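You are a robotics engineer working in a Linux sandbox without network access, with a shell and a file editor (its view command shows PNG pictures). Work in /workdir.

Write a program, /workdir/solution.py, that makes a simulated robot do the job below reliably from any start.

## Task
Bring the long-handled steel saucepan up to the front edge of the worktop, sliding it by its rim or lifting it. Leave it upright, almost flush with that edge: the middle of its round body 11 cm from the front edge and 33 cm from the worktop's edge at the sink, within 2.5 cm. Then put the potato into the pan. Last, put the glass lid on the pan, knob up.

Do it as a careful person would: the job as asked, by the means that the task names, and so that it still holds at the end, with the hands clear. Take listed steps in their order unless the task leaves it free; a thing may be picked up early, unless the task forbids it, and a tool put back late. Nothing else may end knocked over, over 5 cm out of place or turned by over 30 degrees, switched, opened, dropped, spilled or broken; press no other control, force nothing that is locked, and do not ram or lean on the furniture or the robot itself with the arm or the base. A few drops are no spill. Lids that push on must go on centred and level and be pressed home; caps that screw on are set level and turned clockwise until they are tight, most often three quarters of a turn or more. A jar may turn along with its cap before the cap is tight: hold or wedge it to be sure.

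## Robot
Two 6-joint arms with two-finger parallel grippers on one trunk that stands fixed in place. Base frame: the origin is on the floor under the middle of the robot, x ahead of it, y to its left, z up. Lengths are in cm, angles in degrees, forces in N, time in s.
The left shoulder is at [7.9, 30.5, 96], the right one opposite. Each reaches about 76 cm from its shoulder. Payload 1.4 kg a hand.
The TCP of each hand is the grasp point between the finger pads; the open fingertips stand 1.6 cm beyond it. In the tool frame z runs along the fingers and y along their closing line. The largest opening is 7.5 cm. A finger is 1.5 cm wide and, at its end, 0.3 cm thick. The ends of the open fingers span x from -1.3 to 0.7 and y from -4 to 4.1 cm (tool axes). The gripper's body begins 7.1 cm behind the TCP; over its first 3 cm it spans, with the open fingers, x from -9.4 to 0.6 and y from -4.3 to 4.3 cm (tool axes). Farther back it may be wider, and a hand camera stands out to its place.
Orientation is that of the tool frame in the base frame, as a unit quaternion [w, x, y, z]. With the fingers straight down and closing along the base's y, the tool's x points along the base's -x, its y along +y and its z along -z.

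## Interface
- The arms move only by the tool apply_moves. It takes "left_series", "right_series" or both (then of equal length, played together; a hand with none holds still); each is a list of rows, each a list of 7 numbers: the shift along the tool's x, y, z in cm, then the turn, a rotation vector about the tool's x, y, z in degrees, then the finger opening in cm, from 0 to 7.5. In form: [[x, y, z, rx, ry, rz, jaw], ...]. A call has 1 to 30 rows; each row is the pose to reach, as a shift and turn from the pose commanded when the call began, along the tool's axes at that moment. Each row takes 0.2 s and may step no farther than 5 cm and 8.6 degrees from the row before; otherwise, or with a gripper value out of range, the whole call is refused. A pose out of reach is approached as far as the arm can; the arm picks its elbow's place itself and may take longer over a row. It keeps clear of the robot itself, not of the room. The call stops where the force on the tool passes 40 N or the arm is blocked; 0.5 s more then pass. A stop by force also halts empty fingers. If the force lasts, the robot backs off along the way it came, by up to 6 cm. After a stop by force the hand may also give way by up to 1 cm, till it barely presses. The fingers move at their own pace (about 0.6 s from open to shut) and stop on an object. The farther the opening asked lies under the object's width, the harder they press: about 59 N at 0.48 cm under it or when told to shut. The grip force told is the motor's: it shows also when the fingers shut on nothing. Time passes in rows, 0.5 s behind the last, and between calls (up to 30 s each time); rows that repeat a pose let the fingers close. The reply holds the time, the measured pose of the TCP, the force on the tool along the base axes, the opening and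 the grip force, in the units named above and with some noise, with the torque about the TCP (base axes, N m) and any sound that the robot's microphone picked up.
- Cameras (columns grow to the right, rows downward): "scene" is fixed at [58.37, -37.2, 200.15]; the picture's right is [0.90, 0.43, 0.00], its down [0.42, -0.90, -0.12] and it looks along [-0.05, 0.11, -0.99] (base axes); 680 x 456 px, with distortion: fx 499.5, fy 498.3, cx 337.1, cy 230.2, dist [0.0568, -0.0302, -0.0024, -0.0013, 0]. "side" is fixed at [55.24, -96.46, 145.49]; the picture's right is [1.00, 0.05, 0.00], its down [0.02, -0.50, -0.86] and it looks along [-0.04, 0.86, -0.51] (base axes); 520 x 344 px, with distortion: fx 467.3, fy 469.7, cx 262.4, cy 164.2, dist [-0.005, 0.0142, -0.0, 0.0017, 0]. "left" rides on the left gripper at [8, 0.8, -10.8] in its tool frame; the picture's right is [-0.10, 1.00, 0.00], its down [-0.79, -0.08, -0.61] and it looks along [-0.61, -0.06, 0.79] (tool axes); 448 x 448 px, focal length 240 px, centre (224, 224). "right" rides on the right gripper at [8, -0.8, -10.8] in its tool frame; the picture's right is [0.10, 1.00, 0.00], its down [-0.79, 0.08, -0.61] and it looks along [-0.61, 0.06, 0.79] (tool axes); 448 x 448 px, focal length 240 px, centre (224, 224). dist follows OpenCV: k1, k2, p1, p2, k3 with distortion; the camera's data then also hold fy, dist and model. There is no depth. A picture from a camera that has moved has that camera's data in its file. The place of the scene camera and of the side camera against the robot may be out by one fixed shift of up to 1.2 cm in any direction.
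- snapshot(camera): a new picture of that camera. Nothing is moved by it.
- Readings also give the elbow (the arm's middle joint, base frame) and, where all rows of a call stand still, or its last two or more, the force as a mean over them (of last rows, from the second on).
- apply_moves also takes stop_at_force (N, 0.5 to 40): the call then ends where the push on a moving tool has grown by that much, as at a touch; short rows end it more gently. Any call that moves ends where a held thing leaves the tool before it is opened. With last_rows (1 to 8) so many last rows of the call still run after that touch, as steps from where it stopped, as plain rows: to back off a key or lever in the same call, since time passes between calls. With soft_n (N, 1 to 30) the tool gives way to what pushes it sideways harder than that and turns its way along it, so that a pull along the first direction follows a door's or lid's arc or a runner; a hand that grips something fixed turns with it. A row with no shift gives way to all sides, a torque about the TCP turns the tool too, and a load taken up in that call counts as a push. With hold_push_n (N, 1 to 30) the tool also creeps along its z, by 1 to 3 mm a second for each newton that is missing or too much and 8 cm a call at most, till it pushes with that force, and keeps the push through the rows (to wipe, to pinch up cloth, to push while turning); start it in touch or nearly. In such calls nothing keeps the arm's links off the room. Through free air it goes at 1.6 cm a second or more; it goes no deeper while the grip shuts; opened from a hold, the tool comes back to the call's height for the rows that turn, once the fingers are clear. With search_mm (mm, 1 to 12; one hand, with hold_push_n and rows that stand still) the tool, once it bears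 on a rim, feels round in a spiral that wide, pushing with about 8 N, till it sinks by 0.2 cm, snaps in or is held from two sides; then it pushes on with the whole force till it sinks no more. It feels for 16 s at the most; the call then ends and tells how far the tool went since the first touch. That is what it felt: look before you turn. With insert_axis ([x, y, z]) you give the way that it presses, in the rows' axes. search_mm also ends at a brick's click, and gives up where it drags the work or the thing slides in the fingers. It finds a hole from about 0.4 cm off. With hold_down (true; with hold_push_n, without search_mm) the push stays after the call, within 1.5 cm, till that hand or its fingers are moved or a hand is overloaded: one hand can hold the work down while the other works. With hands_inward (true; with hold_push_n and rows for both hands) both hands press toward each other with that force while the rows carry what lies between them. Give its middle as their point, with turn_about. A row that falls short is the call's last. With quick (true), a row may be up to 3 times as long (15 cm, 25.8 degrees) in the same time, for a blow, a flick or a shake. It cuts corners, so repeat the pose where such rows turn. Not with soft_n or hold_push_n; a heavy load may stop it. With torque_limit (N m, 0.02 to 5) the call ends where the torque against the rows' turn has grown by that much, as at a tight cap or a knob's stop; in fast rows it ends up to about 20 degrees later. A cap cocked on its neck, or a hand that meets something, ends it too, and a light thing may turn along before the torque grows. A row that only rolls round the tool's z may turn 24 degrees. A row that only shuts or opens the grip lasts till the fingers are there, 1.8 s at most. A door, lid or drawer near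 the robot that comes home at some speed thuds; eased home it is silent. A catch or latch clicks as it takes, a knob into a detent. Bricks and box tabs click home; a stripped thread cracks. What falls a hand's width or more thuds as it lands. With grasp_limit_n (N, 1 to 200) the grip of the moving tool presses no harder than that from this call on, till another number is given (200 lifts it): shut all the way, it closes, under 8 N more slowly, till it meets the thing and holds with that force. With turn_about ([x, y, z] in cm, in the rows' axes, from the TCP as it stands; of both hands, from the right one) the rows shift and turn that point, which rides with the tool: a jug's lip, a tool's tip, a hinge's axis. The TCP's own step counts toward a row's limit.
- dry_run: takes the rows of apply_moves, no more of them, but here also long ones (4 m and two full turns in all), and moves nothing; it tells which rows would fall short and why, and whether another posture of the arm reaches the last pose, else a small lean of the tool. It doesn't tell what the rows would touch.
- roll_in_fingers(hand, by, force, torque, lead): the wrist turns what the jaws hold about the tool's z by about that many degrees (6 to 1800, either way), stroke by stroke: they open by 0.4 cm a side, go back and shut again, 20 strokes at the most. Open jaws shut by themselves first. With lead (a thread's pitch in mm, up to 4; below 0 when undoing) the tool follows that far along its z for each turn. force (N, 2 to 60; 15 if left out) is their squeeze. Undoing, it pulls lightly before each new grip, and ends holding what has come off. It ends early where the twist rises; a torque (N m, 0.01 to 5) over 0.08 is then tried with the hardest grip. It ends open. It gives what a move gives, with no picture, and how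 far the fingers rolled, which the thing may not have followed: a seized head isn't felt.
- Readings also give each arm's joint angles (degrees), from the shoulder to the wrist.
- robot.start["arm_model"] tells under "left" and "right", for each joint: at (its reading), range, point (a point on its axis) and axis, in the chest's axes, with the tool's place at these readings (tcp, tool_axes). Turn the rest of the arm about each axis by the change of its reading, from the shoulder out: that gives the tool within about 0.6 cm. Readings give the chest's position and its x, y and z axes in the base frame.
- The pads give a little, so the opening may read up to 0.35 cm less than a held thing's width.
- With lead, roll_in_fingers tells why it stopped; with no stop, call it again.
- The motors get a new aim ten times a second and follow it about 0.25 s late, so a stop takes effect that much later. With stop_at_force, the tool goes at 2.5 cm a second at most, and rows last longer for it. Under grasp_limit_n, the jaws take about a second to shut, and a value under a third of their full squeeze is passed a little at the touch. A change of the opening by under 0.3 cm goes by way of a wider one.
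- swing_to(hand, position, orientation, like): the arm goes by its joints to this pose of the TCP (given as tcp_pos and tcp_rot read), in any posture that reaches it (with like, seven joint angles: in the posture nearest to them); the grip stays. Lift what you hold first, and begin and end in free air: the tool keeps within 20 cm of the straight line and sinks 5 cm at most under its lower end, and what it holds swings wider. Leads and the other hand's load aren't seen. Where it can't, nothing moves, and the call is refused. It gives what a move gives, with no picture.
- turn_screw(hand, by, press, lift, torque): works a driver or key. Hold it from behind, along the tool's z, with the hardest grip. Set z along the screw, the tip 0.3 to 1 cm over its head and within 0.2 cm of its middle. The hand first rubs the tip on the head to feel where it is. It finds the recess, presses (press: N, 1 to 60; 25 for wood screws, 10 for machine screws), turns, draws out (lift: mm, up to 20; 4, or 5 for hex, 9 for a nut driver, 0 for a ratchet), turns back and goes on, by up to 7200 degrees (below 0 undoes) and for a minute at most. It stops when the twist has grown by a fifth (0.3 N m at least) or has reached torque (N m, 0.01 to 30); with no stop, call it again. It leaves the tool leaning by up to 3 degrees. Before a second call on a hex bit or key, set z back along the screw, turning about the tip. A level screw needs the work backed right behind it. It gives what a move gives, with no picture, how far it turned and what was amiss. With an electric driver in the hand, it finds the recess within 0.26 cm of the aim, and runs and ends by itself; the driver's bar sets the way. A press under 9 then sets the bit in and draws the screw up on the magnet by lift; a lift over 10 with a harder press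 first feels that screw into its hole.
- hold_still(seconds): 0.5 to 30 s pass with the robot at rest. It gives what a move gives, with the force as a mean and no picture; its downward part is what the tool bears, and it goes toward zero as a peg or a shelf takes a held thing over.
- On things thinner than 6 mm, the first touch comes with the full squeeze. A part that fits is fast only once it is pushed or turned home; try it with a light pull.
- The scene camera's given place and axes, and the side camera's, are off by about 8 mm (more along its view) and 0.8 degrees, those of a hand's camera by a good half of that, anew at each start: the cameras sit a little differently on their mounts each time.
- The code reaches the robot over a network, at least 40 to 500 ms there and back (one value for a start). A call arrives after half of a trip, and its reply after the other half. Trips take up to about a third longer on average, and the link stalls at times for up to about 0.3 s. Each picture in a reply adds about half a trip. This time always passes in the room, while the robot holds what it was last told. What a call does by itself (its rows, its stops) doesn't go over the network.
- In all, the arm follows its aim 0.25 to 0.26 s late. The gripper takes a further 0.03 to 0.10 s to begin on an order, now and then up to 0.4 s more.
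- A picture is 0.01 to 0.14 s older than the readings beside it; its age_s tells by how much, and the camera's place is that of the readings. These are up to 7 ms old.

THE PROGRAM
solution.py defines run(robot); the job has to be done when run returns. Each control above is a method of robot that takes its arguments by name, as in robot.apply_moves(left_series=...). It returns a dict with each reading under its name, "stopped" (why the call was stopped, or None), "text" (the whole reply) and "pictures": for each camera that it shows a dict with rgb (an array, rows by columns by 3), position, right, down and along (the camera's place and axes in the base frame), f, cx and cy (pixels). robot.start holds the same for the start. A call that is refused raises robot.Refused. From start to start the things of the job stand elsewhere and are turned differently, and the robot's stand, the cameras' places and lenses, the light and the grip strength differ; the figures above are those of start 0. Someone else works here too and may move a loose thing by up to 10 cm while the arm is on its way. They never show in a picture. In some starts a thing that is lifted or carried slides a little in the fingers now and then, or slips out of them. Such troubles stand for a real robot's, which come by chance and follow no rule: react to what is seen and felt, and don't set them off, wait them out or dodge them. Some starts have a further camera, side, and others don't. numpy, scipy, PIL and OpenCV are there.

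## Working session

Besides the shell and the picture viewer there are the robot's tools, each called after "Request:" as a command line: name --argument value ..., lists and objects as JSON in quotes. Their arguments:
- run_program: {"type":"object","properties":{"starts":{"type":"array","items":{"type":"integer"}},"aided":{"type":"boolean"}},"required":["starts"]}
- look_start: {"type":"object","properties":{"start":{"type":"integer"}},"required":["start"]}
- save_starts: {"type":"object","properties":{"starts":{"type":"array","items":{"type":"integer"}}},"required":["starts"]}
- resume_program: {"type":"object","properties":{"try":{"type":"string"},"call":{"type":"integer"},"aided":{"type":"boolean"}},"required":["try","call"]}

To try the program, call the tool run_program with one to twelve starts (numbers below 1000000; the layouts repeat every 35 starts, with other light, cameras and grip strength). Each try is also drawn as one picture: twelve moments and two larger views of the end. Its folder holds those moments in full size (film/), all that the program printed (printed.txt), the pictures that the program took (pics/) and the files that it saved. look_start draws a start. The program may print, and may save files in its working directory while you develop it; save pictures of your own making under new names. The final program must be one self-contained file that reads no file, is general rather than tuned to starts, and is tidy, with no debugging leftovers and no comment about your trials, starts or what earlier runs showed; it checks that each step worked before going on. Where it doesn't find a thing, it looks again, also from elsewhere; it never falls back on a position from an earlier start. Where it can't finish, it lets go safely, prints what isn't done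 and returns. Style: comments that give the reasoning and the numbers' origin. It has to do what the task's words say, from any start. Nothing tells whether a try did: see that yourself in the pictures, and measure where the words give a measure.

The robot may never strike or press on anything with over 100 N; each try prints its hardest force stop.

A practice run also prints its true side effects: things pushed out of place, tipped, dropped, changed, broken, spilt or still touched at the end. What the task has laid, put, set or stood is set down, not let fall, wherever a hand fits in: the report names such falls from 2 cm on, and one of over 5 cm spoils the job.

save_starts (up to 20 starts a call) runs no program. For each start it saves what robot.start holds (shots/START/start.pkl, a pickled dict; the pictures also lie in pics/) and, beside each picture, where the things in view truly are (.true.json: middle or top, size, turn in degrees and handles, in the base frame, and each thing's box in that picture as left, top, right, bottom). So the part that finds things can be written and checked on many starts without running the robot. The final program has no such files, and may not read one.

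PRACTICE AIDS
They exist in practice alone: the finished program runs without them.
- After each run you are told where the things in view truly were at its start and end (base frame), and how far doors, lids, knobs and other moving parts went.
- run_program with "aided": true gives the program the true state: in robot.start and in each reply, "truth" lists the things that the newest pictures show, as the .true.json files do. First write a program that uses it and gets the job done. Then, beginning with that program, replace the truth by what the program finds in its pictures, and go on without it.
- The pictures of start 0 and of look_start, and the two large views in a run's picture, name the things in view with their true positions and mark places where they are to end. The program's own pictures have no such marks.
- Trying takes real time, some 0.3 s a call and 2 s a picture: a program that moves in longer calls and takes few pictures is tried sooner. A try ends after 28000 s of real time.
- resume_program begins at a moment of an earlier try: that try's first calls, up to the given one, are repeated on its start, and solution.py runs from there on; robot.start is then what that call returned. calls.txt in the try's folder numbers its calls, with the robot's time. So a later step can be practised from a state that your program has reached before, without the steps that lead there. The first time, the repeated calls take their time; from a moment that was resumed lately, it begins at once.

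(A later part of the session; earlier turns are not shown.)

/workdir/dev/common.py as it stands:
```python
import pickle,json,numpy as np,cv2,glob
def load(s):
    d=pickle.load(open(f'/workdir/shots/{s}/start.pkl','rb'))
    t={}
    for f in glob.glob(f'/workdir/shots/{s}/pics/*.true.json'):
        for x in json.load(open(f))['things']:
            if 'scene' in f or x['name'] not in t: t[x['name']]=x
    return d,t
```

View /workdir/dev/ov0.png

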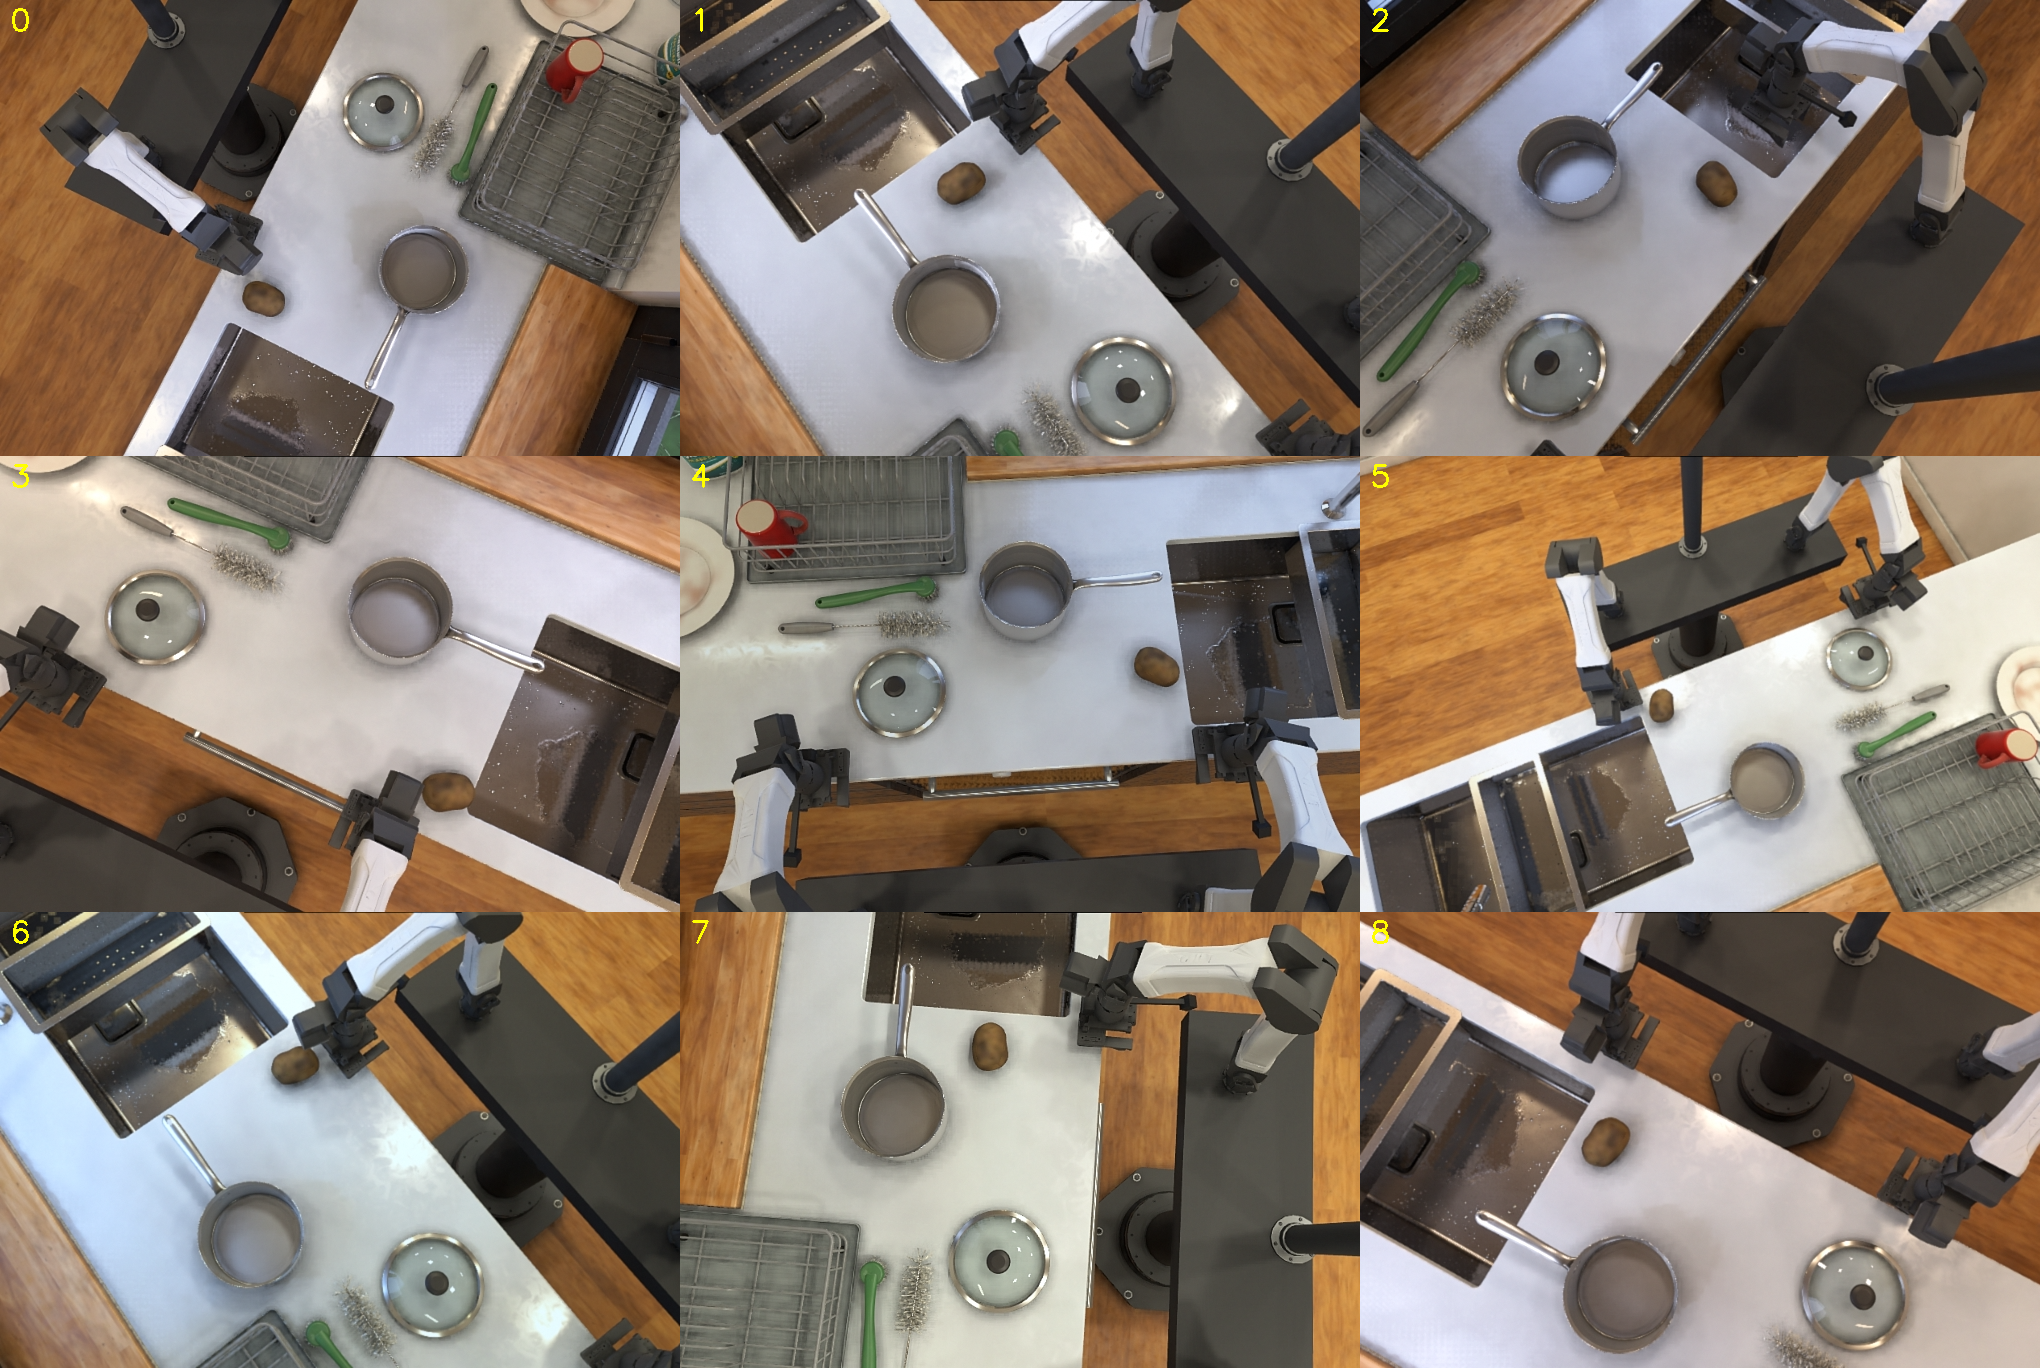

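View /workdir/dev/ov1.png

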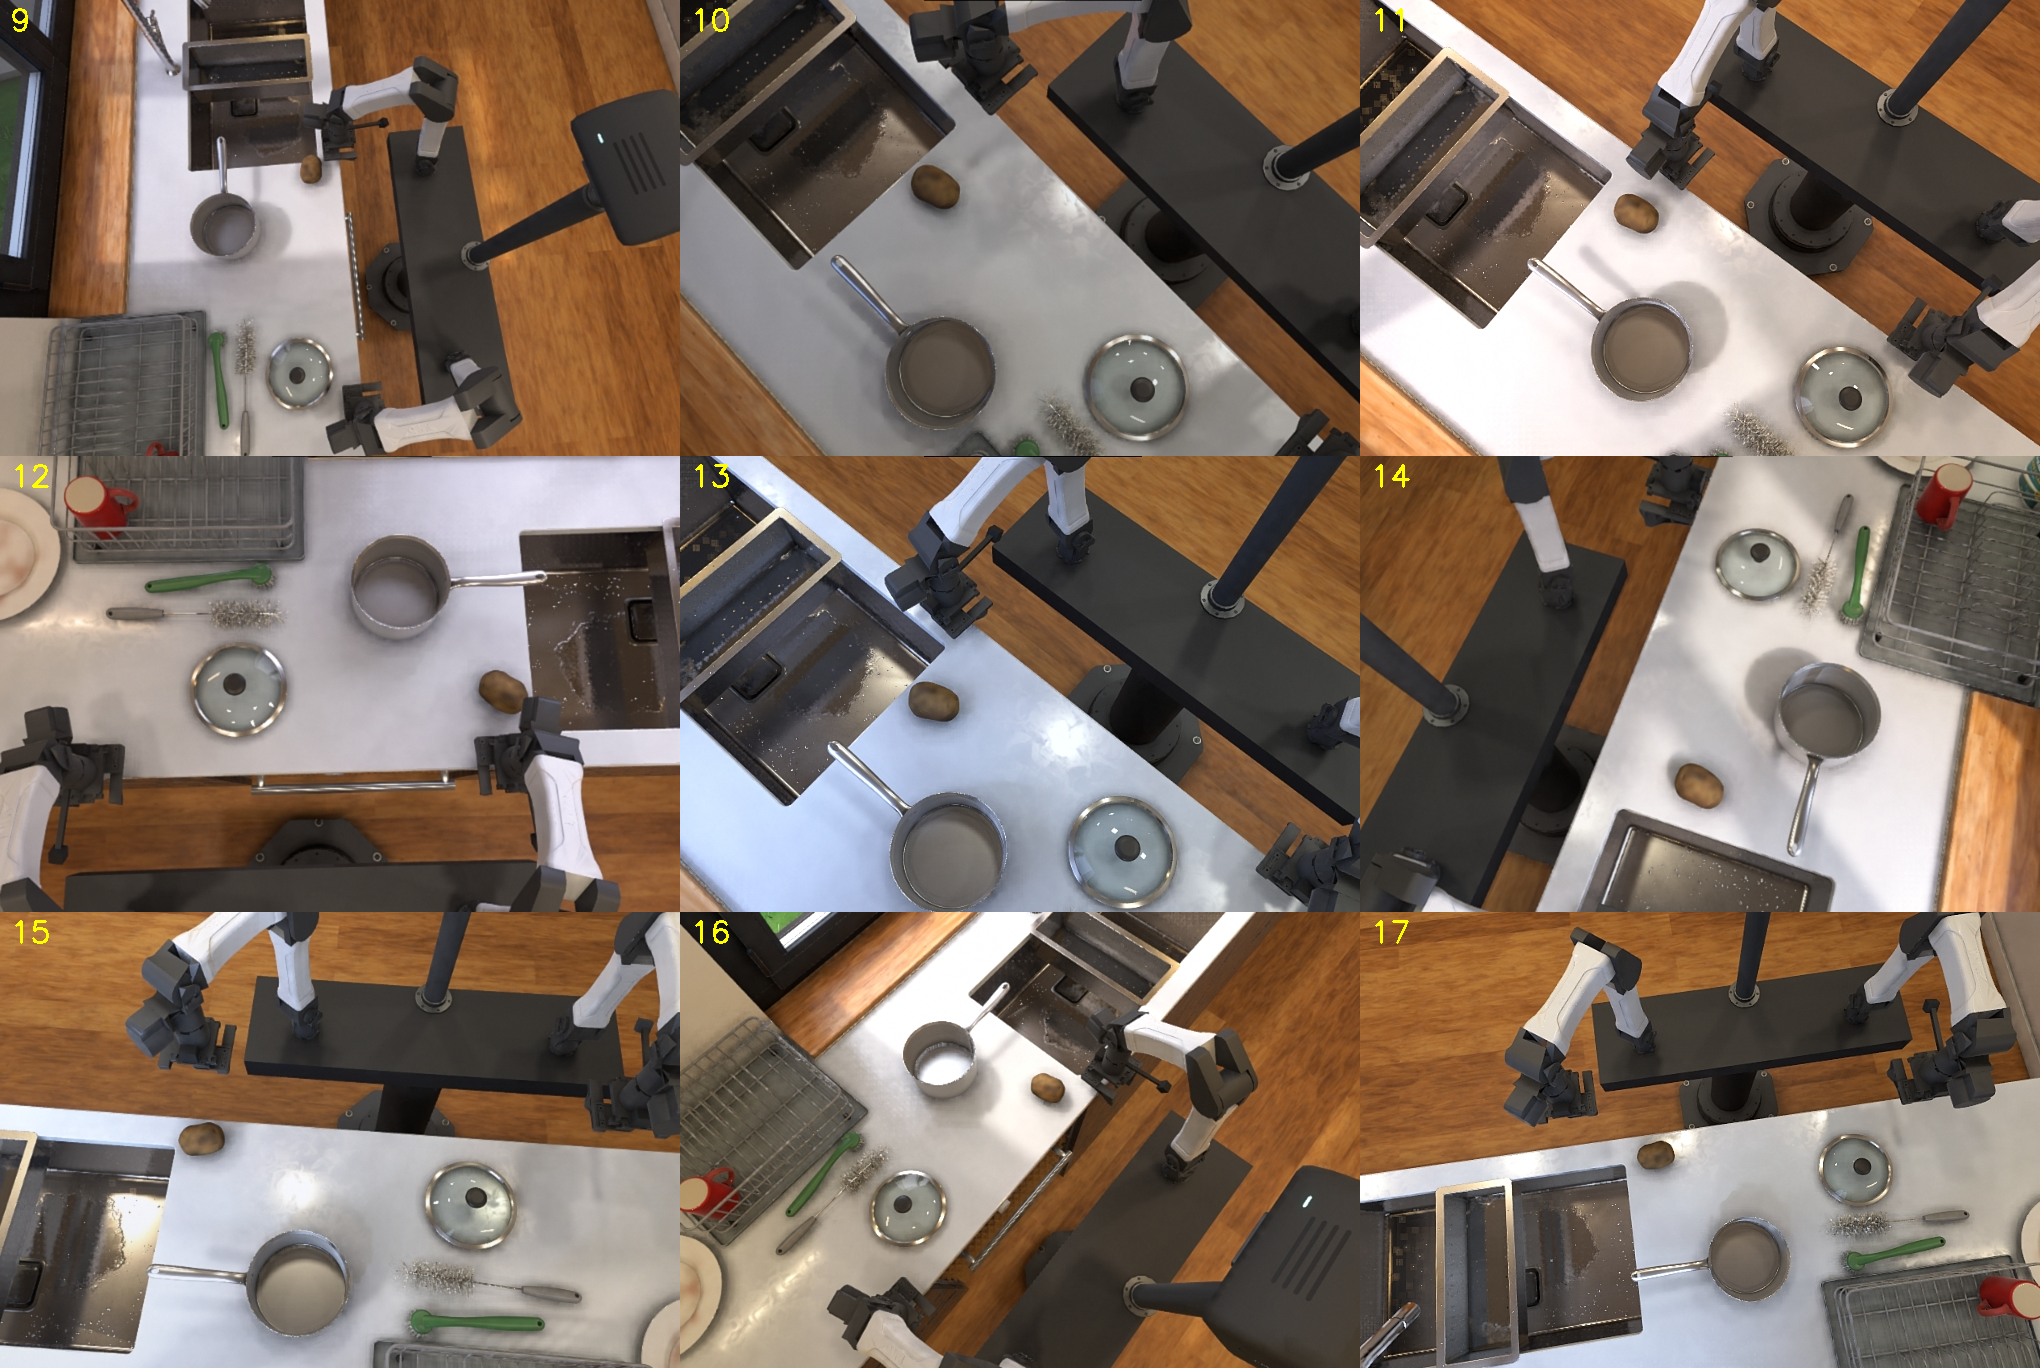

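View /workdir/dev/ov3.png

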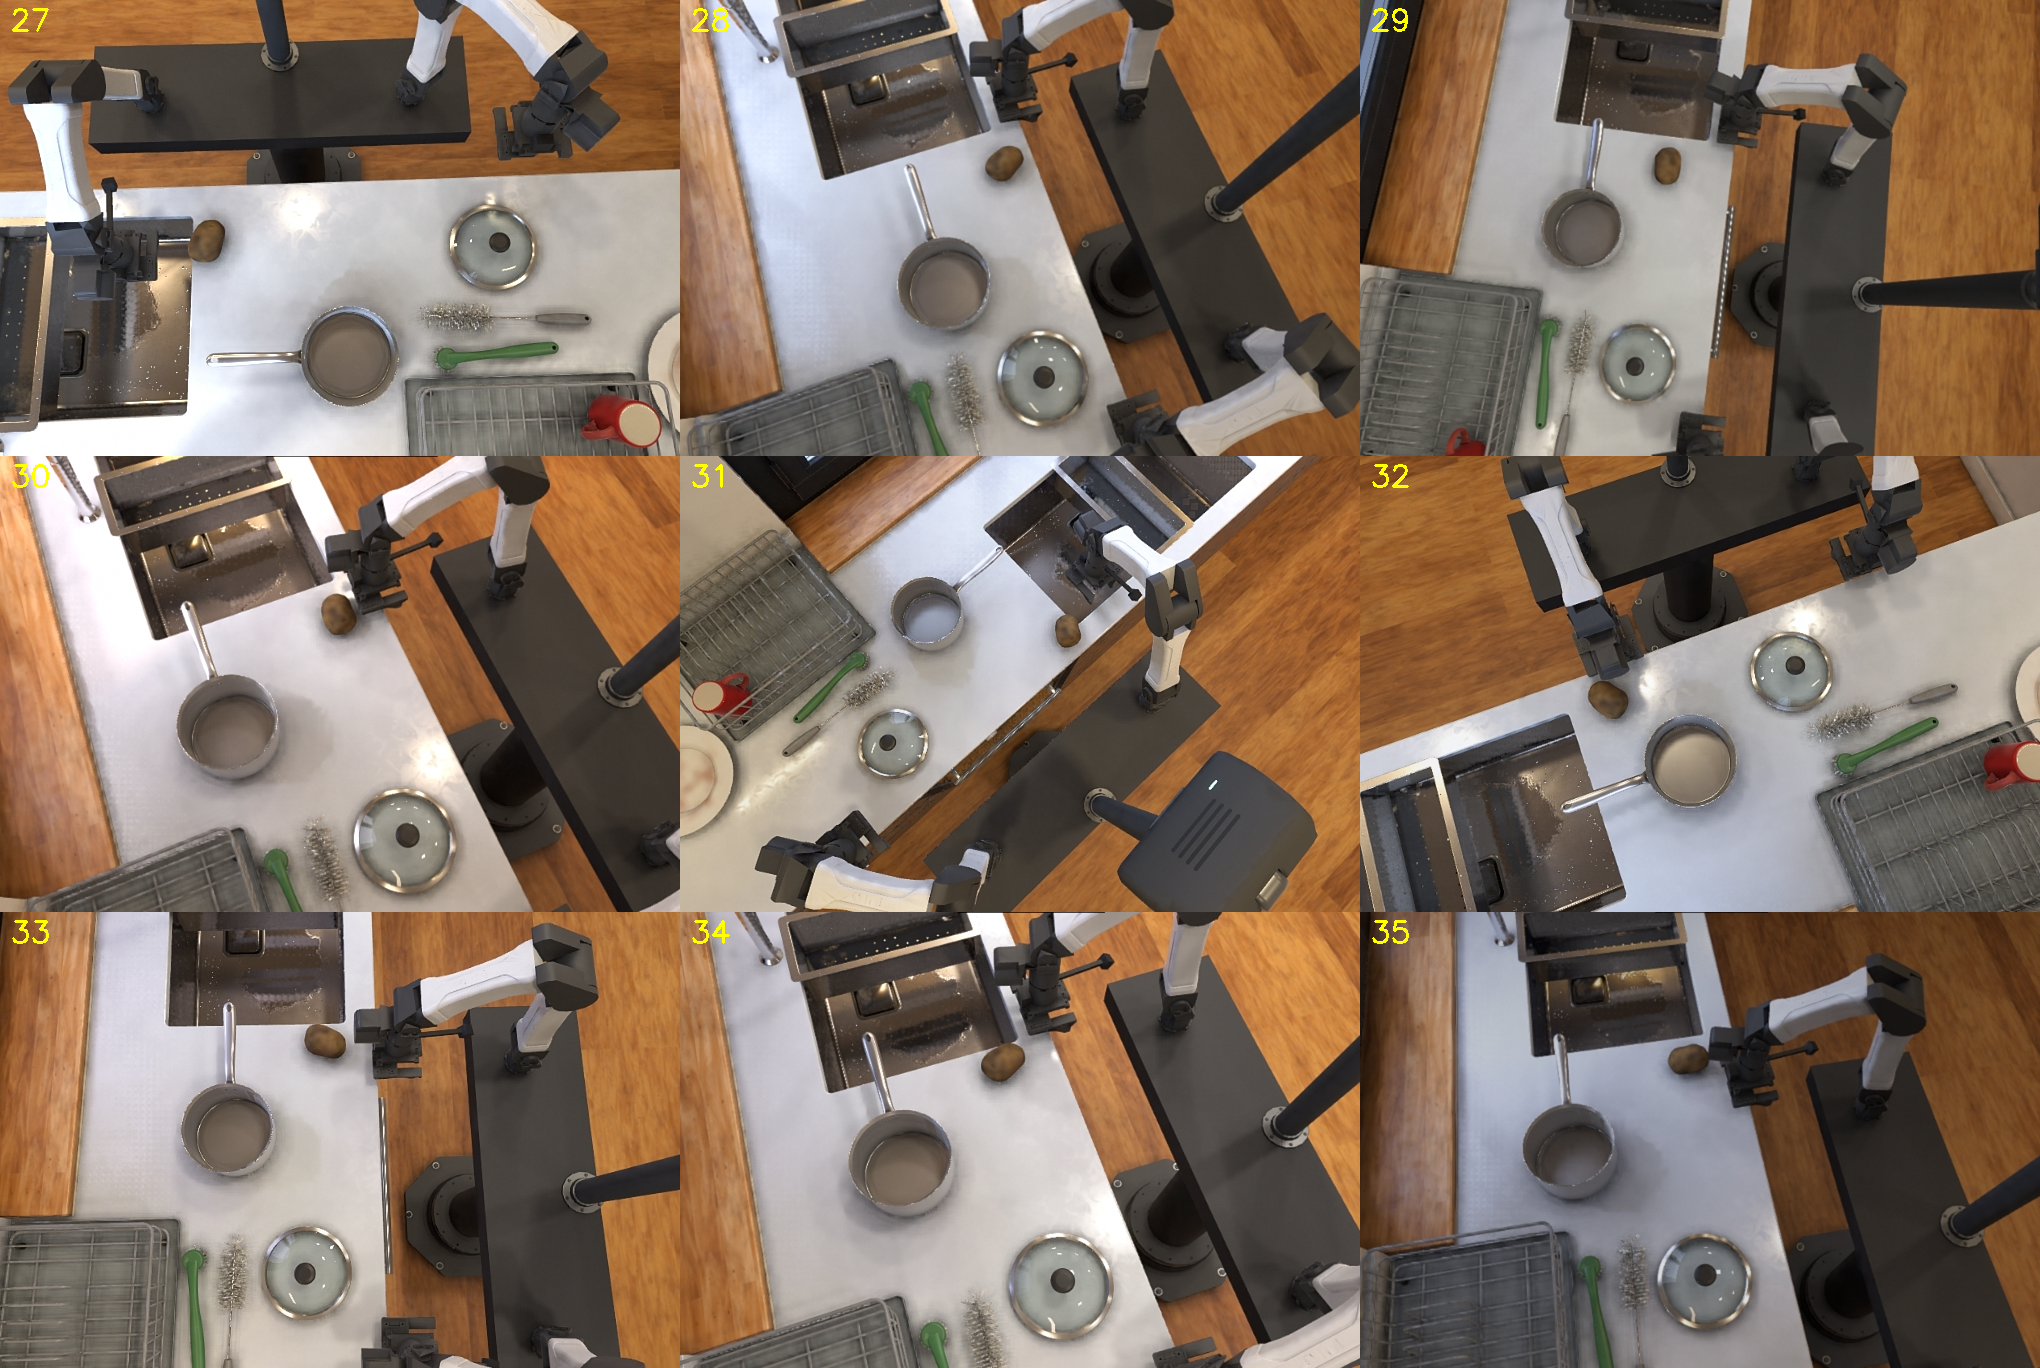

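```bash
cd /workdir && cat > dev/kin.py <<'E'
import numpy as np
from scipy.spatial.transform import Rotation as Rot
def rodr(axis,a):
    x,y,z=axis;K=np.array([[0,-z,y],[z,0,-x],[-y,x,0]])
    return np.eye(3)+np.sin(a)*K+(1-np.cos(a))*K@K
class Kin:
    USED=[0,1,3,4,5,6]
    def __init__(s,start,hand):
        m=start['arm_model'][hand]; U=s.USED
        C=np.array(start['chest position'])
        s.q0=np.radians(m['at'])[U]; s.lim=np.radians(m['range'])[U]
        s.pts=np.array(m['point'])[U]+C; s.ax=np.array(m['axis'])[U]; s.ax/=np.linalg.norm(s.ax,axis=1)[:,None]
        s.tcp=np.array(m['tcp'])+C; s.R0=Rot.from_matrix(np.array(m['tool_axes']).T).as_matrix()
    def fk(s,q):
        R=np.eye(3);t=np.zeros(3);P=[];A=[]
        for p,a,d in zip(s.pts,s.ax,q-s.q0):
            P.append(R@p+t);A.append(R@a)
            r=rodr(a,d); t=t+R@(p-r@p); R=R@r
        return R@s.tcp+t,R@s.R0,np.array(P),np.array(A)
    def ik(s,p,R,q=None,margin=np.radians(4)):
        q=s.q0.copy() if q is None else q.copy()
        for i in range(60):
            t,Q,P,A=s.fk(q)
            e=np.r_[p-t,20*Rot.from_matrix(R@Q.T).as_rotvec()]
            if np.linalg.norm(e)<0.02: return q
            J=np.vstack([np.cross(A,t-P).T,20*A.T])
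            d=np.linalg.solve(J.T@J+1.0*np.eye(6),J.T@e)
            d*=min(1,0.4/np.abs(d).max())
            q=np.clip(q+d,s.lim[:,0]+margin,s.lim[:,1]-margin)
        return None
DOWN=np.diag([-1.,1,-1])
def tool(az,tilt,roll=0):
    return Rot.from_euler('ZYZ',[az,-tilt,roll],degrees=True).as_matrix()@DOWN
E
cat > dev/t1.py <<'E'
from common import *; from kin import *
np.set_printoptions(precision=1,suppress=True,linewidth=200)
d,t=load(0);k=Kin(d,'right')
d2,_=load(10); q=np.radians(d2['right_joint angles'])[k.USED]; print(k.fk(q)[0],d2['right_tcp_pos'])
for z in (93,98,105,112):
  for roll in (0,45,90):
    out=[]
    for tilt in (0,10,20,30,40,50,60,70):
        q=None;best=None;lo=None
        for r in np.arange(24,80,1.):
            qq=k.ik(np.array([6+r,-30,z]),tool(0,tilt,roll),q)
            if qq is not None and qq[2]>np.radians(25):
                q=qq;best=r
                if lo is None: lo=r
        out.append((tilt,int(lo or 0),int(best or 0)))
    print(z,roll,out)
for r in (50,55,58,60,61,62):
    q=k.ik(np.array([6+r,-30,98]),tool(0,40)); print(r,None if q is None else (np.degrees(q),np.linalg.norm(k.fk(q)[2][3]-k.fk(q)[2][1])))
for s in range(35):
    d,t=load(s); print(s,d['left_tcp_pos'],d['left_tcp_rot'],d['right_tcp_pos'],d['right_tcp_rot'])
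E
cd dev && python3 t1.py
```

```text
[ 23.8 -46.2 103.4] [23.77, -46.19, 103.42]
93 0 [(0, 24, 42), (10, 24, 48), (20, 24, 52), (30, 24, 57), (40, 24, 62), (50, 24, 66), (60, 24, 70), (70, 28, 73)]
93 45 [(0, 24, 43), (10, 24, 49), (20, 24, 54), (30, 24, 58), (40, 24, 63), (50, 24, 67), (60, 24, 71), (70, 30, 74)]
93 90 [(0, 24, 46), (10, 24, 53), (20, 24, 57), (30, 24, 62), (40, 24, 66), (50, 24, 70), (60, 27, 73), (70, 33, 75)]
98 0 [(0, 24, 36), (10, 24, 44), (20, 24, 50), (30, 24, 55), (40, 24, 59), (50, 24, 64), (60, 24, 68), (70, 24, 72)]
98 45 [(0, 24, 37), (10, 24, 45), (20, 24, 51), (30, 24, 56), (40, 24, 61), (50, 24, 65), (60, 24, 69), (70, 24, 73)]
98 90 [(0, 24, 40), (10, 24, 49), (20, 24, 55), (30, 24, 59), (40, 24, 64), (50, 24, 68), (60, 24, 72), (70, 24, 74)]
105 0 [(0, 0, 0), (10, 24, 31), (20, 24, 43), (30, 24, 50), (40, 24, 55), (50, 24, 60), (60, 24, 65), (70, 24, 69)]
105 45 [(0, 0, 0), (10, 24, 33), (20, 24, 45), (30, 24, 51), (40, 24, 57), (50, 24, 62), (60, 24, 66), (70, 24, 70)]
105 90 [(0, 0, 0), (10, 24, 38), (20, 24, 49), (30, 24, 55), (40, 24, 60), (50, 24, 65), (60, 24, 69), (70, 24, 72)]
112 0 [(0, 0, 0), (10, 0, 0), (20, 0, 0), (30, 24, 42), (40, 24, 49), (50, 24, 55), (60, 24, 60), (70, 24, 65)]
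112 45 [(0, 0, 0), (10, 0, 0), (20, 0, 0), (30, 24, 44), (40, 24, 51), (50, 24, 56), (60, 24, 62), (70, 24, 67)]
112 90 [(0, 0, 0), (10, 0, 0), (20, 0, 0), (30, 24, 49), (40, 24, 55), (50, 24, 60), (60, 24, 65), (70, 24, 69)]
50 (array([-0. , 23.9, 81.9, 34.2, 90. , -0. ]), np.float64(42.77227945552134))
55 (array([-0. , 36.7, 62.4, 40.9, 90. , -0. ]), np.float64(47.04625373293736))
58 (array([-0. , 46.7, 45.3, 48. , 90. , -0. ]), np.float64(49.677115523238925))
60 (array([-0. , 58.3, 23.6, 58. , 90. , -0. ]), np.float64(51.43316815427371))
61 None
62 None
0 [29.34, 37.62, 88.43] [0.004, 0.004, 1.0, -0.002] [29.22, -37.77, 88.42] [-0.001, -0.004, 1.0, -0.003]
1 [29.21, 37.69, 88.43] [0.001, 0.003, 1.0, 0.002] [29.26, -37.81, 88.47] [0.001, -0.004, 1.0, -0.004]
2 [23.81, 46.11, 103.39] [0.003, -0.003, 1.0, -0.001] [39.54, -30.19, 88.57] [-0.004, -0.002, 1.0, -0.004]
3 [30.87, 29.97, 88.67] [0.007, 0.006, 1.0, 0.004] [30.82, -29.96, 88.48] [0.006, -0.005, 1.0, -0.001]
4 [29.27, 37.8, 88.41] [0.001, 0.005, 1.0, 0.003] [29.33, -37.54, 88.43] [0.002, -0.005, 1.0, 0.003]
5 [29.27, 37.54, 88.48] [0.002, -0.002, 1.0, -0.003] [29.29, -37.91, 88.44] [0.001, -0.003, 1.0, -0.005]
6 [29.25, 37.87, 88.49] [0.001, 0.003, 1.0, 0.005] [29.46, -37.64, 88.44] [0.005, -0.005, 1.0, 0.001]
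7 [29.34, 37.59, 88.44] [0.003, 0.004, 1.0, -0.002] [29.23, -37.55, 88.39] [0.001, -0.005, 1.0, 0.003]
8 [30.46, 30.02, 88.47] [-0.002, 0.005, 1.0, 0.003] [30.6, -29.9, 88.45] [0.002, -0.002, 1.0, 0.003]
9 [29.28, 37.58, 88.52] [0.003, 0.004, 1.0, -0.003] [29.18, -37.76, 88.46] [-0.001, -0.004, 1.0, -0.003]
10 [30.57, 30.02, 103.33] [0.001, 0.0, 1.0, -0.004] [23.77, -46.19, 103.42] [0.003, 0.001, 1.0, -0.001]
11 [30.73, 29.82, 88.58] [0.004, 0.004, 1.0, -0.002] [30.64, -29.8, 88.46] [0.003, -0.004, 1.0, 0.003]
12 [29.37, 37.9, 88.55] [0.003, 0.004, 1.0, 0.005] [29.34, -37.67, 88.4] [0.004, -0.004, 1.0, 0.001]
13 [28.9, 37.66, 88.72] [-0.007, 0.004, 1.0, 0.001] [29.4, -37.82, 88.46] [0.003, -0.008, 1.0, -0.005]
14 [23.68, 46.31, 103.47] [0.0, -0.003, 1.0, 0.005] [39.78, -30.29, 88.5] [0.002, 0.0, 1.0, -0.003]
15 [30.32, 29.99, 103.21] [-0.008, 0.004, 1.0, 0.003] [23.71, -46.27, 103.45] [0.0, 0.002, 1.0, -0.004]
16 [29.22, 37.79, 88.43] [0.0, 0.005, 1.0, 0.004] [29.29, -37.82, 88.44] [0.001, -0.005, 1.0, -0.004]
17 [30.59, 29.84, 103.35] [0.003, 0.004, 1.0, -0.004] [23.64, -46.33, 103.45] [-0.001, 0.002, 1.0, -0.005]
18 [30.59, 30.26, 88.52] [0.001, 0.0, 1.0, 0.004] [30.57, -30.0, 88.44] [0.0, 0.0, 1.0, 0.004]
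19 [29.15, 37.8, 88.55] [-0.002, 0.004, 1.0, 0.003] [29.09, -37.49, 88.42] [-0.003, -0.004, 1.0, 0.004]
20 [29.22, 37.79, 88.55] [0.0, 0.005, 1.0, 0.004] [29.4, -37.62, 88.44] [0.004, -0.005, 1.0, 0.002]
21 [30.36, 30.01, 88.82] [-0.004, 0.005, 1.0, 0.002] [30.59, -30.25, 88.44] [0.001, 0.0, 1.0, -0.004]
22 [29.35, 37.83, 88.5] [0.004, 0.005, 1.0, 0.004] [29.32, -37.7, 88.46] [0.004, -0.005, 1.0, 0.0]
23 [30.63, 29.89, 103.26] [0.002, 0.003, 1.0, -0.004] [23.87, -46.29, 103.42] [0.004, 0.002, 1.0, -0.004]
24 [30.57, 29.97, 103.31] [0.001, 0.005, 1.0, 0.002] [23.67, -46.28, 103.4] [-0.001, 0.002, 1.0, -0.004]
25 [29.16, 37.83, 88.53] [0.0, 0.003, 1.0, 0.003] [29.43, -37.66, 88.49] [0.006, -0.003, 1.0, 0.001]
26 [29.12, 37.77, 88.38] [-0.002, 0.004, 1.0, 0.003] [29.12, -37.52, 88.42] [-0.001, -0.004, 1.0, 0.003]
27 [23.41, 46.0, 103.55] [-0.004, -0.004, 1.0, 0.0] [39.91, -30.23, 88.56] [0.004, 0.0, 1.0, -0.003]
28 [29.32, 37.6, 88.39] [0.002, 0.005, 1.0, -0.002] [29.16, -37.75, 88.44] [-0.002, 0.0, 1.0, -0.003]
29 [29.23, 37.84, 88.45] [0.001, 0.003, 1.0, 0.003] [28.96, -37.68, 88.44] [-0.006, -0.005, 1.0, -0.002]
30 [29.4, 37.54, 88.48] [0.003, 0.006, 1.0, -0.004] [29.34, -37.75, 88.42] [0.003, -0.006, 1.0, -0.003]
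31 [23.73, 46.34, 103.45] [0.0, -0.002, 1.0, 0.006] [37.8, -40.86, 88.27] [-0.002, -0.004, 1.0, -0.001]
32 [30.65, 30.02, 88.61] [0.003, 0.004, 1.0, 0.004] [30.78, -30.27, 88.48] [0.005, 0.001, 1.0, -0.004]
33 [30.62, 29.98, 88.52] [0.003, 0.006, 1.0, 0.003] [30.58, -30.12, 88.44] [0.001, 0.0, 1.0, 0.0]
34 [29.37, 37.6, 88.5] [0.004, 0.004, 1.0, -0.003] [29.23, -37.83, 88.45] [0.001, -0.004, 1.0, -0.004]
```

```bash
cd /workdir && cat > dev/mot.py <<'E'
import pickle
np.set_printoptions(precision=2,suppress=True,linewidth=200)
class Rig:
    def __init__(s,robot):
        s.r=robot; s.st=dict(robot.start); s.log=[]; s.jaw={'left':7.5,'right':7.5}
    def take(s,rep,tag=''):
        s.st.update({k:v for k,v in rep.items() if k!='pictures'})
        return rep
    def pose(s,h):
        return np.array(s.st[h+'_tcp_pos']),Rot.from_quat(s.st[h+'_tcp_rot'],scalar_first=True).as_matrix()
    def move(s,h,p,R=None,jaw=None,step=3.,**kw):
        p0,R0=s.pose(h); R=R0 if R is None else R; p=np.array(p,float)
        if jaw is not None: s.jaw[h]=jaw
        d=R0.T@(p-p0); w=Rot.from_matrix(R0.T@R).as_rotvec(degrees=True)
        n=min(30,max(1,int(np.ceil(max(np.linalg.norm(d)/step,np.linalg.norm(w)/6)))))
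        rows=[[*map(float,d*i/n),*map(float,w*i/n),s.jaw[h]] for i in range(1,n+1)]
        rep=s.take(s.r.apply_moves(**{h+'_series':rows},**kw))
        p1,R1=s.pose(h)
        print(h,'t',rep['time'],'to',p,'err',p1-p,Rot.from_matrix(R1@R.T).as_rotvec(degrees=True),'F',rep[h+'_wrist_force'],'w',rep[h+'_gripper_width'],rep['stopped'],list(rep['pictures']))
        return rep
    def snap(s,cam,tag=''):
        rep=s.take(s.r.snapshot(camera=cam))
        s.log.append(dict(tag=tag,cam=cam,pic=rep['pictures'][cam],st={k:v for k,v in s.st.items() if k not in('pictures','arm_model')}))
        return rep
    def save(s): pickle.dump(s.log,open('log.pkl','wb'))
def truth(rep): return {t['name']:t for t in rep['truth']}
E
cat > dev/e1.py <<'E'
def run(robot):
    g=Rig(robot)
    print(type(robot.start['truth']),str(robot.start['truth'])[:300]); print([a for a in dir(robot) if a[0]!='_'])
    T=truth(robot.start)
    pan=np.array(T['saucepan']['centre'])+[0,8.3,0]; lid=np.array(T['saucepan lid']['centre']); pot=np.array(T['potato']['centre'])
    base={'left':np.array([6,30,0]),'right':np.array([6,-30,0])}
    def over(h,c,back,z,tilt,roll=0,tag=''):
        v=c-base[h]; az=np.arctan2(v[1],v[0]); p=np.array([c[0]-back*np.cos(az),c[1]-back*np.sin(az),z])
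        R=tool(np.degrees(az),tilt,roll)
        g.move(h,p,R); g.move(h,p,R); return g.snap(h,tag)
    for h in base:
        p,R=g.pose(h); rep=g.move(h,[p[0],p[1],max(p[2],101)])
    print(rep['text'])
    rep=over('right',pot,8,108,30); print(rep['text'],list(rep))
    g.snap('scene');g.snap('side')
    over('right',pot,6,102,5)
    over('right',pot,0,99,10)
    over('right',pot,0,101,15,60)
    over('right',pan,20,108,35)
    over('right',pan,8,108,55)
    g.snap('scene');g.snap('side')
    over('right',pan,20,98,40)
    over('right',pan,30,100,10)
    over('left',lid,15,104,20)
    over('left',lid,6,102,25)
    over('left',lid,0,100,40)
    g.snap('scene');g.snap('side')
    over('left',lid,6,97,50)
    g.move('left',g.pose('left')[0]+[0,0,5],jaw=3);g.snap('left')
    g.move('left',g.pose('left')[0],jaw=0);g.snap('left')
    g.save()
E
cat dev/kin.py dev/mot.py dev/e1.py > solution.py
```

```text
(no output)
```

Request:
run_program --starts '[0]' --aided true

```text
start 0: the program ran to its end; ended at 47 s after 48 calls; force stops 0; side effects: none; picture: runs/003_start0/film.png
truly, at the start (base frame, cm): saucepan middle [72.0, -34.1, 94.9], turned -90.0 degrees; long worktop top [47.0, 22.0, 90.0], turned -90.0 degrees; potato middle [45.2, -45.6, 92.6], turned -173.0 degrees; saucepan lid middle [50.0, 3.0, 92.9], turned -90.0 degrees; dishwasher start button middle [35.4, -43.5, 79.1], slid to -0.0 (shut 0.0, open 0.2); dishwasher program dial middle [34.5, -15.7, 79.7], turned to 0.0 degrees (shut 0.0, open 240.0); cutlery drawer middle [53.2, 40.5, 72.7], slid to 0.0 (shut 0.0, open 46.0); bottle brush middle [63.5, 10.0, 93.2], turned -92.0 degrees
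truly, at the end (base frame, cm): saucepan middle [72.0, -34.1, 94.9], turned -90.0 degrees; long worktop top [47.0, 22.0, 90.0], turned -90.0 degrees; potato middle [45.2, -45.6, 92.6], turned -173.0 degrees; saucepan lid middle [50.3, 9.9, 92.9], turned -93.0 degrees; bottle brush middle [63.5, 10.0, 93.2], turned -92.0 degrees; dishwasher program dial middle [34.5, -15.7, 79.7], turned to 0.0 degrees (shut 0.0, open 240.0); dish brush middle [70.5, 7.0, 92.0], turned -86.0 degrees; mug middle [83.0, 25.0, 97.5], turned -70.0 degrees
truly, parts that move: dishwasher start button slides from 0 (shut) to 2 (open) mm: -0 at the start, -0 to -0 on the way, -0 at the end; dishwasher program dial turns from 0 (shut) to 240 (open) degrees: 0 at the start, 0 to 0 on the way, 0 at the end; cutlery drawer slides from 0 (shut) to 460 (open) mm: 0 at the start, 0 to 0 on the way, 0 at the end
9. ] err [-0.36 -0.05 -0.06] [ 0.2   0.73 -0.16] F [-1.0, 0.8, 0.3] w 7.47 None []
right t 12.8 to [ 45.2 -45.6  99. ] err [ 0.11 -0.02 -0.05] [-0.06  0.09  0.07] F [-0.9, -0.7, 0.5] w 7.47 None []
right t 16.0 to [ 45.2 -45.6 101. ] err [ 0.28 -0.11 -0.59] [ 0.21  0.27 -0.14] F [6.4, -2.5, 2.5] w 7.47 None []
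right t 16.9 to [ 45.2 -45.6 101. ] err [ 0.05 -0.02 -0.01] [-0.13 -0.21 -0.01] F [4.3, -2.5, 2.1] w 7.47 None []
right t 19.6 to [ 52.04 -27.07 108.  ] err [-0.34  0.2  -0.18] [-0.06  0.67  0.67] F [1.7, -1.4, 0.7] w 7.47 None []
right t 20.6 to [ 52.04 -27.07 108.  ] err [0.01 0.06 0.26] [-0.36 -0.43  0.21] F [2.2, -1.0, 1.7] w 7.47 None []
right t 22.4 to [ 64.02 -26.31 108.  ] err [-0.27 -0.03  0.61] [ 0.27 -0.33 -0.41] F [-9.7, -0.3, -4.4] w 7.47 None []
right t 23.3 to [ 64.02 -26.31 108.  ] err [0.2  0.03 0.2 ] [ 0.16 -0.43  0.05] F [-10.9, 0.2, -6.2] w 7.47 None []
right t 26.3 to [ 52.04 -27.07  98.  ] err [ 0.15 -0.12 -0.57] [-0.23  0.84 -0.06] F [6.2, 0.7, 1.8] w 7.47 None []
right t 27.2 to [ 52.04 -27.07  98.  ] err [-0.03  0.   -0.04] [-0.09 -0.14 -0.02] F [5.7, 0.2, 2.4] w 7.47 None []
right t 29.5 to [ 42.06 -27.71 100.  ] err [-0.08 -0.03  0.36] [-0.07 -0.8   0.03] F [-6.2, -0.1, -3.1] w 7.47 None []
right t 30.4 to [ 42.06 -27.71 100.  ] err [-0.04 -0.03  0.04] [0.14 0.02 0.05] F [-6.0, -0.1, -2.5] w 7.47 None []
left t 33.4 to [ 37.22  10.85 104.  ] err [-0.2   0.3   0.36] [ 0.06  0.12 -0.04] F [-5.4, 5.1, -6.2] w 7.49 None []
left t 34.4 to [ 37.22  10.85 104.  ] err [ 0.    0.03 -0.01] [ 0.25  0.3  -0.14] F [-4.0, 3.6, -3.0] w 7.49 None []
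left t 36.2 to [ 44.89   6.14 102.  ] err [-0.03 -0.12  0.2 ] [-0.31 -0.48  0.13] F [-9.8, 5.7, -5.4] w 7.49 None []
left t 37.1 to [ 44.89   6.14 102.  ] err [ 0.03 -0.11  0.06] [-0.17 -0.4   0.14] F [-4.1, 3.5, -2.8] w 7.49 None []
left t 38.7 to [ 50.   3. 100.] err [-0.01 -0.09 -0.96] [ 0.9   1.41 -0.03] F [-0.9, 1.1, -1.9] w 7.49 None []
left t 39.6 to [ 50.   3. 100.] err [ 0.07 -0.09 -0.08] [ 0.03 -0.23  0.08] F [9.0, -5.6, 3.0] w 7.49 None []
left t 41.9 to [44.89  6.14 97.  ] err [ 0.16 -0.1   0.32] [-0.23 -0.51 -0.13] F [6.3, -4.6, 1.1] w 7.49 None []
left t 42.8 to [44.89  6.14 97.  ] err [-0.01  0.07 -0.03] [-0.14 -0.   -0.03] F [2.9, -2.6, 1.0] w 7.49 None []
left t 44.7 to [ 44.88   6.21 101.97] err [-0.07  0.11 -0.34] [ 0.07  0.09 -0.11] F [-0.9, 0.0, -1.6] w 2.95 None []
left t 46.4 to [ 44.81   6.32 101.63] err [-0.03 -0.05  0.03] [0. 0. 0.] F [-0.3, -0.3, -1.2] w 0.04 None []
```

```bash
cd /workdir/runs/003_start0 && ls . film pics | head -80; head -60 printed.txt | cut -c1-420; head -8 calls.txt | cut -c1-200
```

```text
.:
calls.txt
film
film.png
log.pkl
pics
printed.txt
solution.py

film:
00_0s.png
01_5s.png
02_7s.png
03_13s.png
04_20s.png
05_24s.png
06_29s.png
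07_35s.png
08_40s.png
09_40s.png
10_46s.png
11_47s.png

pics:
000_left.json
000_left.png
000_right.json
000_right.png
000_scene.json
000_scene.png
000_side.json
000_side.png
006_right.json
006_right.png
007_scene.json
007_scene.png
008_side.json
008_side.png
011_right.json
011_right.png
015_right.json
015_right.png
018_right.json
018_right.png
022_right.json
022_right.png
025_right.json
025_right.png
026_scene.json
026_scene.png
027_side.json
027_side.png
030_right.json
030_right.png
034_right.json
034_right.png
037_left.json
037_left.png
041_left.json
041_left.png
045_left.json
045_left.png
046_scene.json
046_scene.png
047_side.json
047_side.png
050_left.json
050_left.png
052_left.json
052_left.png
055_left.json
055_left.png
<class 'list'> [{'name': 'saucepan', 'centre': [72.0, -34.1, 94.9], 'size': [34.4, 17.8, 9.7], 'yaw': -90.0, 'tilt': 0, 'foot_top_z': [90.0, 99.7], 'handles': [[72.0, -45.1, 98.5]]}, {'name': 'long worktop', 'top': [47.0, 22.0, 90.0], 'size': [124.0, 25.0], 'yaw': -90.0}, {'name': 'potato', 'centre': [45.2, -45.6,
['Refused', 'start']
left t 1.6 to [ 29.34  37.62 101.  ] err [-0.08 -0.09 -0.47] [-0.11  0.69 -0.  ] F [-3.9, -0.9, -4.0] w 7.49 None []
right t 3.4 to [ 29.22 -37.77 101.  ] err [-0.08  0.08 -0.42] [-0.    0.46 -0.12] F [0.9, 1.0, -2.3] w 7.47 None []
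time: 3.4
left_tcp_pos: [29.28, 37.53, 100.55]
left_tcp_rot: [-0.001, 0.004, 1.0, -0.003]
left_wrist_force: [-0.5, -1.6, -2.3]
left_ft_torque: [0.02, -0.01, 0.04]
left_gripper_width: 7.49
left_grip_force: 0.0
left_joint angles: [-15.3, 3.6, 0.0, 95.1, 81.5, 89.7, -15.8]
left_elbow: [9.31, 31.06, 122.3]
right_tcp_pos: [29.14, -37.69, 100.58]
right_tcp_rot: [-0.005, -0.004, 1.0, -0.003]
right_wrist_force: [0.9, 1.0, -2.3]
right_ft_torque: [-0.01, -0.07, -0.02]
right_gripper_width: 7.47
right_grip_force: 0.1
right_joint angles: [-15.3, 3.7, 0.0, 95.1, 81.8, 90.4, -15.8]
right_elbow: [9.51, -31.07, 122.23]
right joints allow a turn about the tool's z of: [140.0, -100.0]
chest position: [0.01, 0.0, 95.99]
chest axes: [[1.0, 0.0, 0.0], [0.0, 1.0, 0.0], [0.0, 0.0, 1.0]]
right t 5.5 to [ 37.77 -42.64 108.  ] err [-0.09  0.22 -0.04] [0.37 0.84 0.88] F [-0.3, 1.0, -2.9] w 7.47 None []
right t 6.4 to [ 37.77 -42.64 108.  ] err [ 0.19 -0.07  0.3 ] [ 0.   -0.59 -0.11] F [2.3, -0.7, 1.1] w 7.47 None []
taken ['stopped', 'text', 'taken', 'truth', 'pictures']
right t 9.3 to [ 39.63 -43.38 102.  ] err [-0.06 -0.13  0.42] [-0.26 -1.02 -0.58] F [-6.9, 2.9, -5.2] w 7.47 None []
right t 10.2 to [ 39.63 -43.38 102.  ] err [-0.06 -0.1   0.11] [-0.23 -0.21 -0.34] F [-4.0, 1.5, -2.5] w 7.47 None []
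right t 11.8 to [ 45.2 -45.6  99. ] err [-0.36 -0.05 -0.06] [ 0.2   0.73 -0.16] F [-1.0, 0.8, 0.3] w 7.47 None []
right t 12.8 to [ 45.2 -45.6  99. ] err [ 0.11 -0.02 -0.05] [-0.06  0.09  0.07] F [-0.9, -0.7, 0.5] w 7.47 None []
right t 16.0 to [ 45.2 -45.6 101. ] err [ 0.28 -0.11 -0.59] [ 0.21  0.27 -0.14] F [6.4, -2.5, 2.5] w 7.47 None []
right t 16.9 to [ 45.2 -45.6 101. ] err [ 0.05 -0.02 -0.01] [-0.13 -0.21 -0.01] F [4.3, -2.5, 2.1] w 7.47 None []
right t 19.6 to [ 52.04 -27.07 108.  ] err [-0.34  0.2  -0.18] [-0.06  0.67  0.67] F [1.7, -1.4, 0.7] w 7.47 None []
right t 20.6 to [ 52.04 -27.07 108.  ] err [0.01 0.06 0.26] [-0.36 -0.43  0.21] F [2.2, -1.0, 1.7] w 7.47 None []
right t 22.4 to [ 64.02 -26.31 108.  ] err [-0.27 -0.03  0.61] [ 0.27 -0.33 -0.41] F [-9.7, -0.3, -4.4] w 7.47 None []
right t 23.3 to [ 64.02 -26.31 108.  ] err [0.2  0.03 0.2 ] [ 0.16 -0.43  0.05] F [-10.9, 0.2, -6.2] w 7.47 None []
right t 26.3 to [ 52.04 -27.07  98.  ] err [ 0.15 -0.12 -0.57] [-0.23  0.84 -0.06] F [6.2, 0.7, 1.8] w 7.47 None []
right t 27.2 to [ 52.04 -27.07  98.  ] err [-0.03  0.   -0.04] [-0.09 -0.14 -0.02] F [5.7, 0.2, 2.4] w 7.47 None []
right t 29.5 to [ 42.06 -27.71 100.  ] err [-0.08 -0.03  0.36] [-0.07 -0.8   0.03] F [-6.2, -0.1, -3.1] w 7.47 None []
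right t 30.4 to [ 42.06 -27.71 100.  ] err [-0.04 -0.03  0.04] [0.14 0.02 0.05] F [-6.0, -0.1, -2.5] w 7.47 None []
left t 33.4 to [ 37.22  10.85 104.  ] err [-0.2   0.3   0.36] [ 0.06  0.12 -0.04] F [-5.4, 5.1, -6.2] w 7.49 None []
left t 34.4 to [ 37.22  10.85 104.  ] err [ 0.    0.03 -0.01] [ 0.25  0.3  -0.14] F [-4.0, 3.6, -3.0] w 7.49 None []
left t 36.2 to [ 44.89   6.14 102.  ] err [-0.03 -0.12  0.2 ] [-0.31 -0.48  0.13] F [-9.8, 5.7, -5.4] w 7.49 None []
left t 37.1 to [ 44.89   6.14 102.  ] err [ 0.03 -0.11  0.06] [-0.17 -0.4   0.14] F [-4.1, 3.5, -2.8] w 7.49 None []
left t 38.7 to [ 50.   3. 100.] err [-0.01 -0.09 -0.96] [ 0.9   1.41 -0.03] F [-0.9, 1.1, -1.9] w 7.49 None []
left t 39.6 to [ 50.   3. 100.] err [ 0.07 -0.09 -0.08] [ 0.03 -0.23  0.08] F [9.0, -5.6, 3.0] w 7.49 None []
left t 41.9 to [44.89  6.14 97.  ] err [ 0.16 -0.1   0.32] [-0.23 -0.51 -0.13] F [6.3, -4.6, 1.1] w 7.49 None []
left t 42.8 to [44.89  6.14 97.  ] err [-0.01  0.07 -0.03] [-0.14 -0.   -0.03] F [2.9, -2.6, 1.0] w 7.49 None []
left t 44.7 to [ 44.88   6.21 101.97] err [-0.07  0.11 -0.34] [ 0.07  0.09 -0.11] F [-0.9, 0.0, -1.6] w 2.95 None []
left t 46.4 to [ 44.81   6.32 101.63] err [-0.03 -0.05  0.03] [0. 0. 0.] F [-0.3, -0.3, -1.2] w 0.04 None []
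1 1.6 s apply_moves
2 3.4 s apply_moves
3 5.5 s apply_moves
4 6.4 s apply_moves
5 6.6 s snapshot
6 7.0 s snapshot
7 7.3 s snapshot
8 9.3 s apply_moves
```

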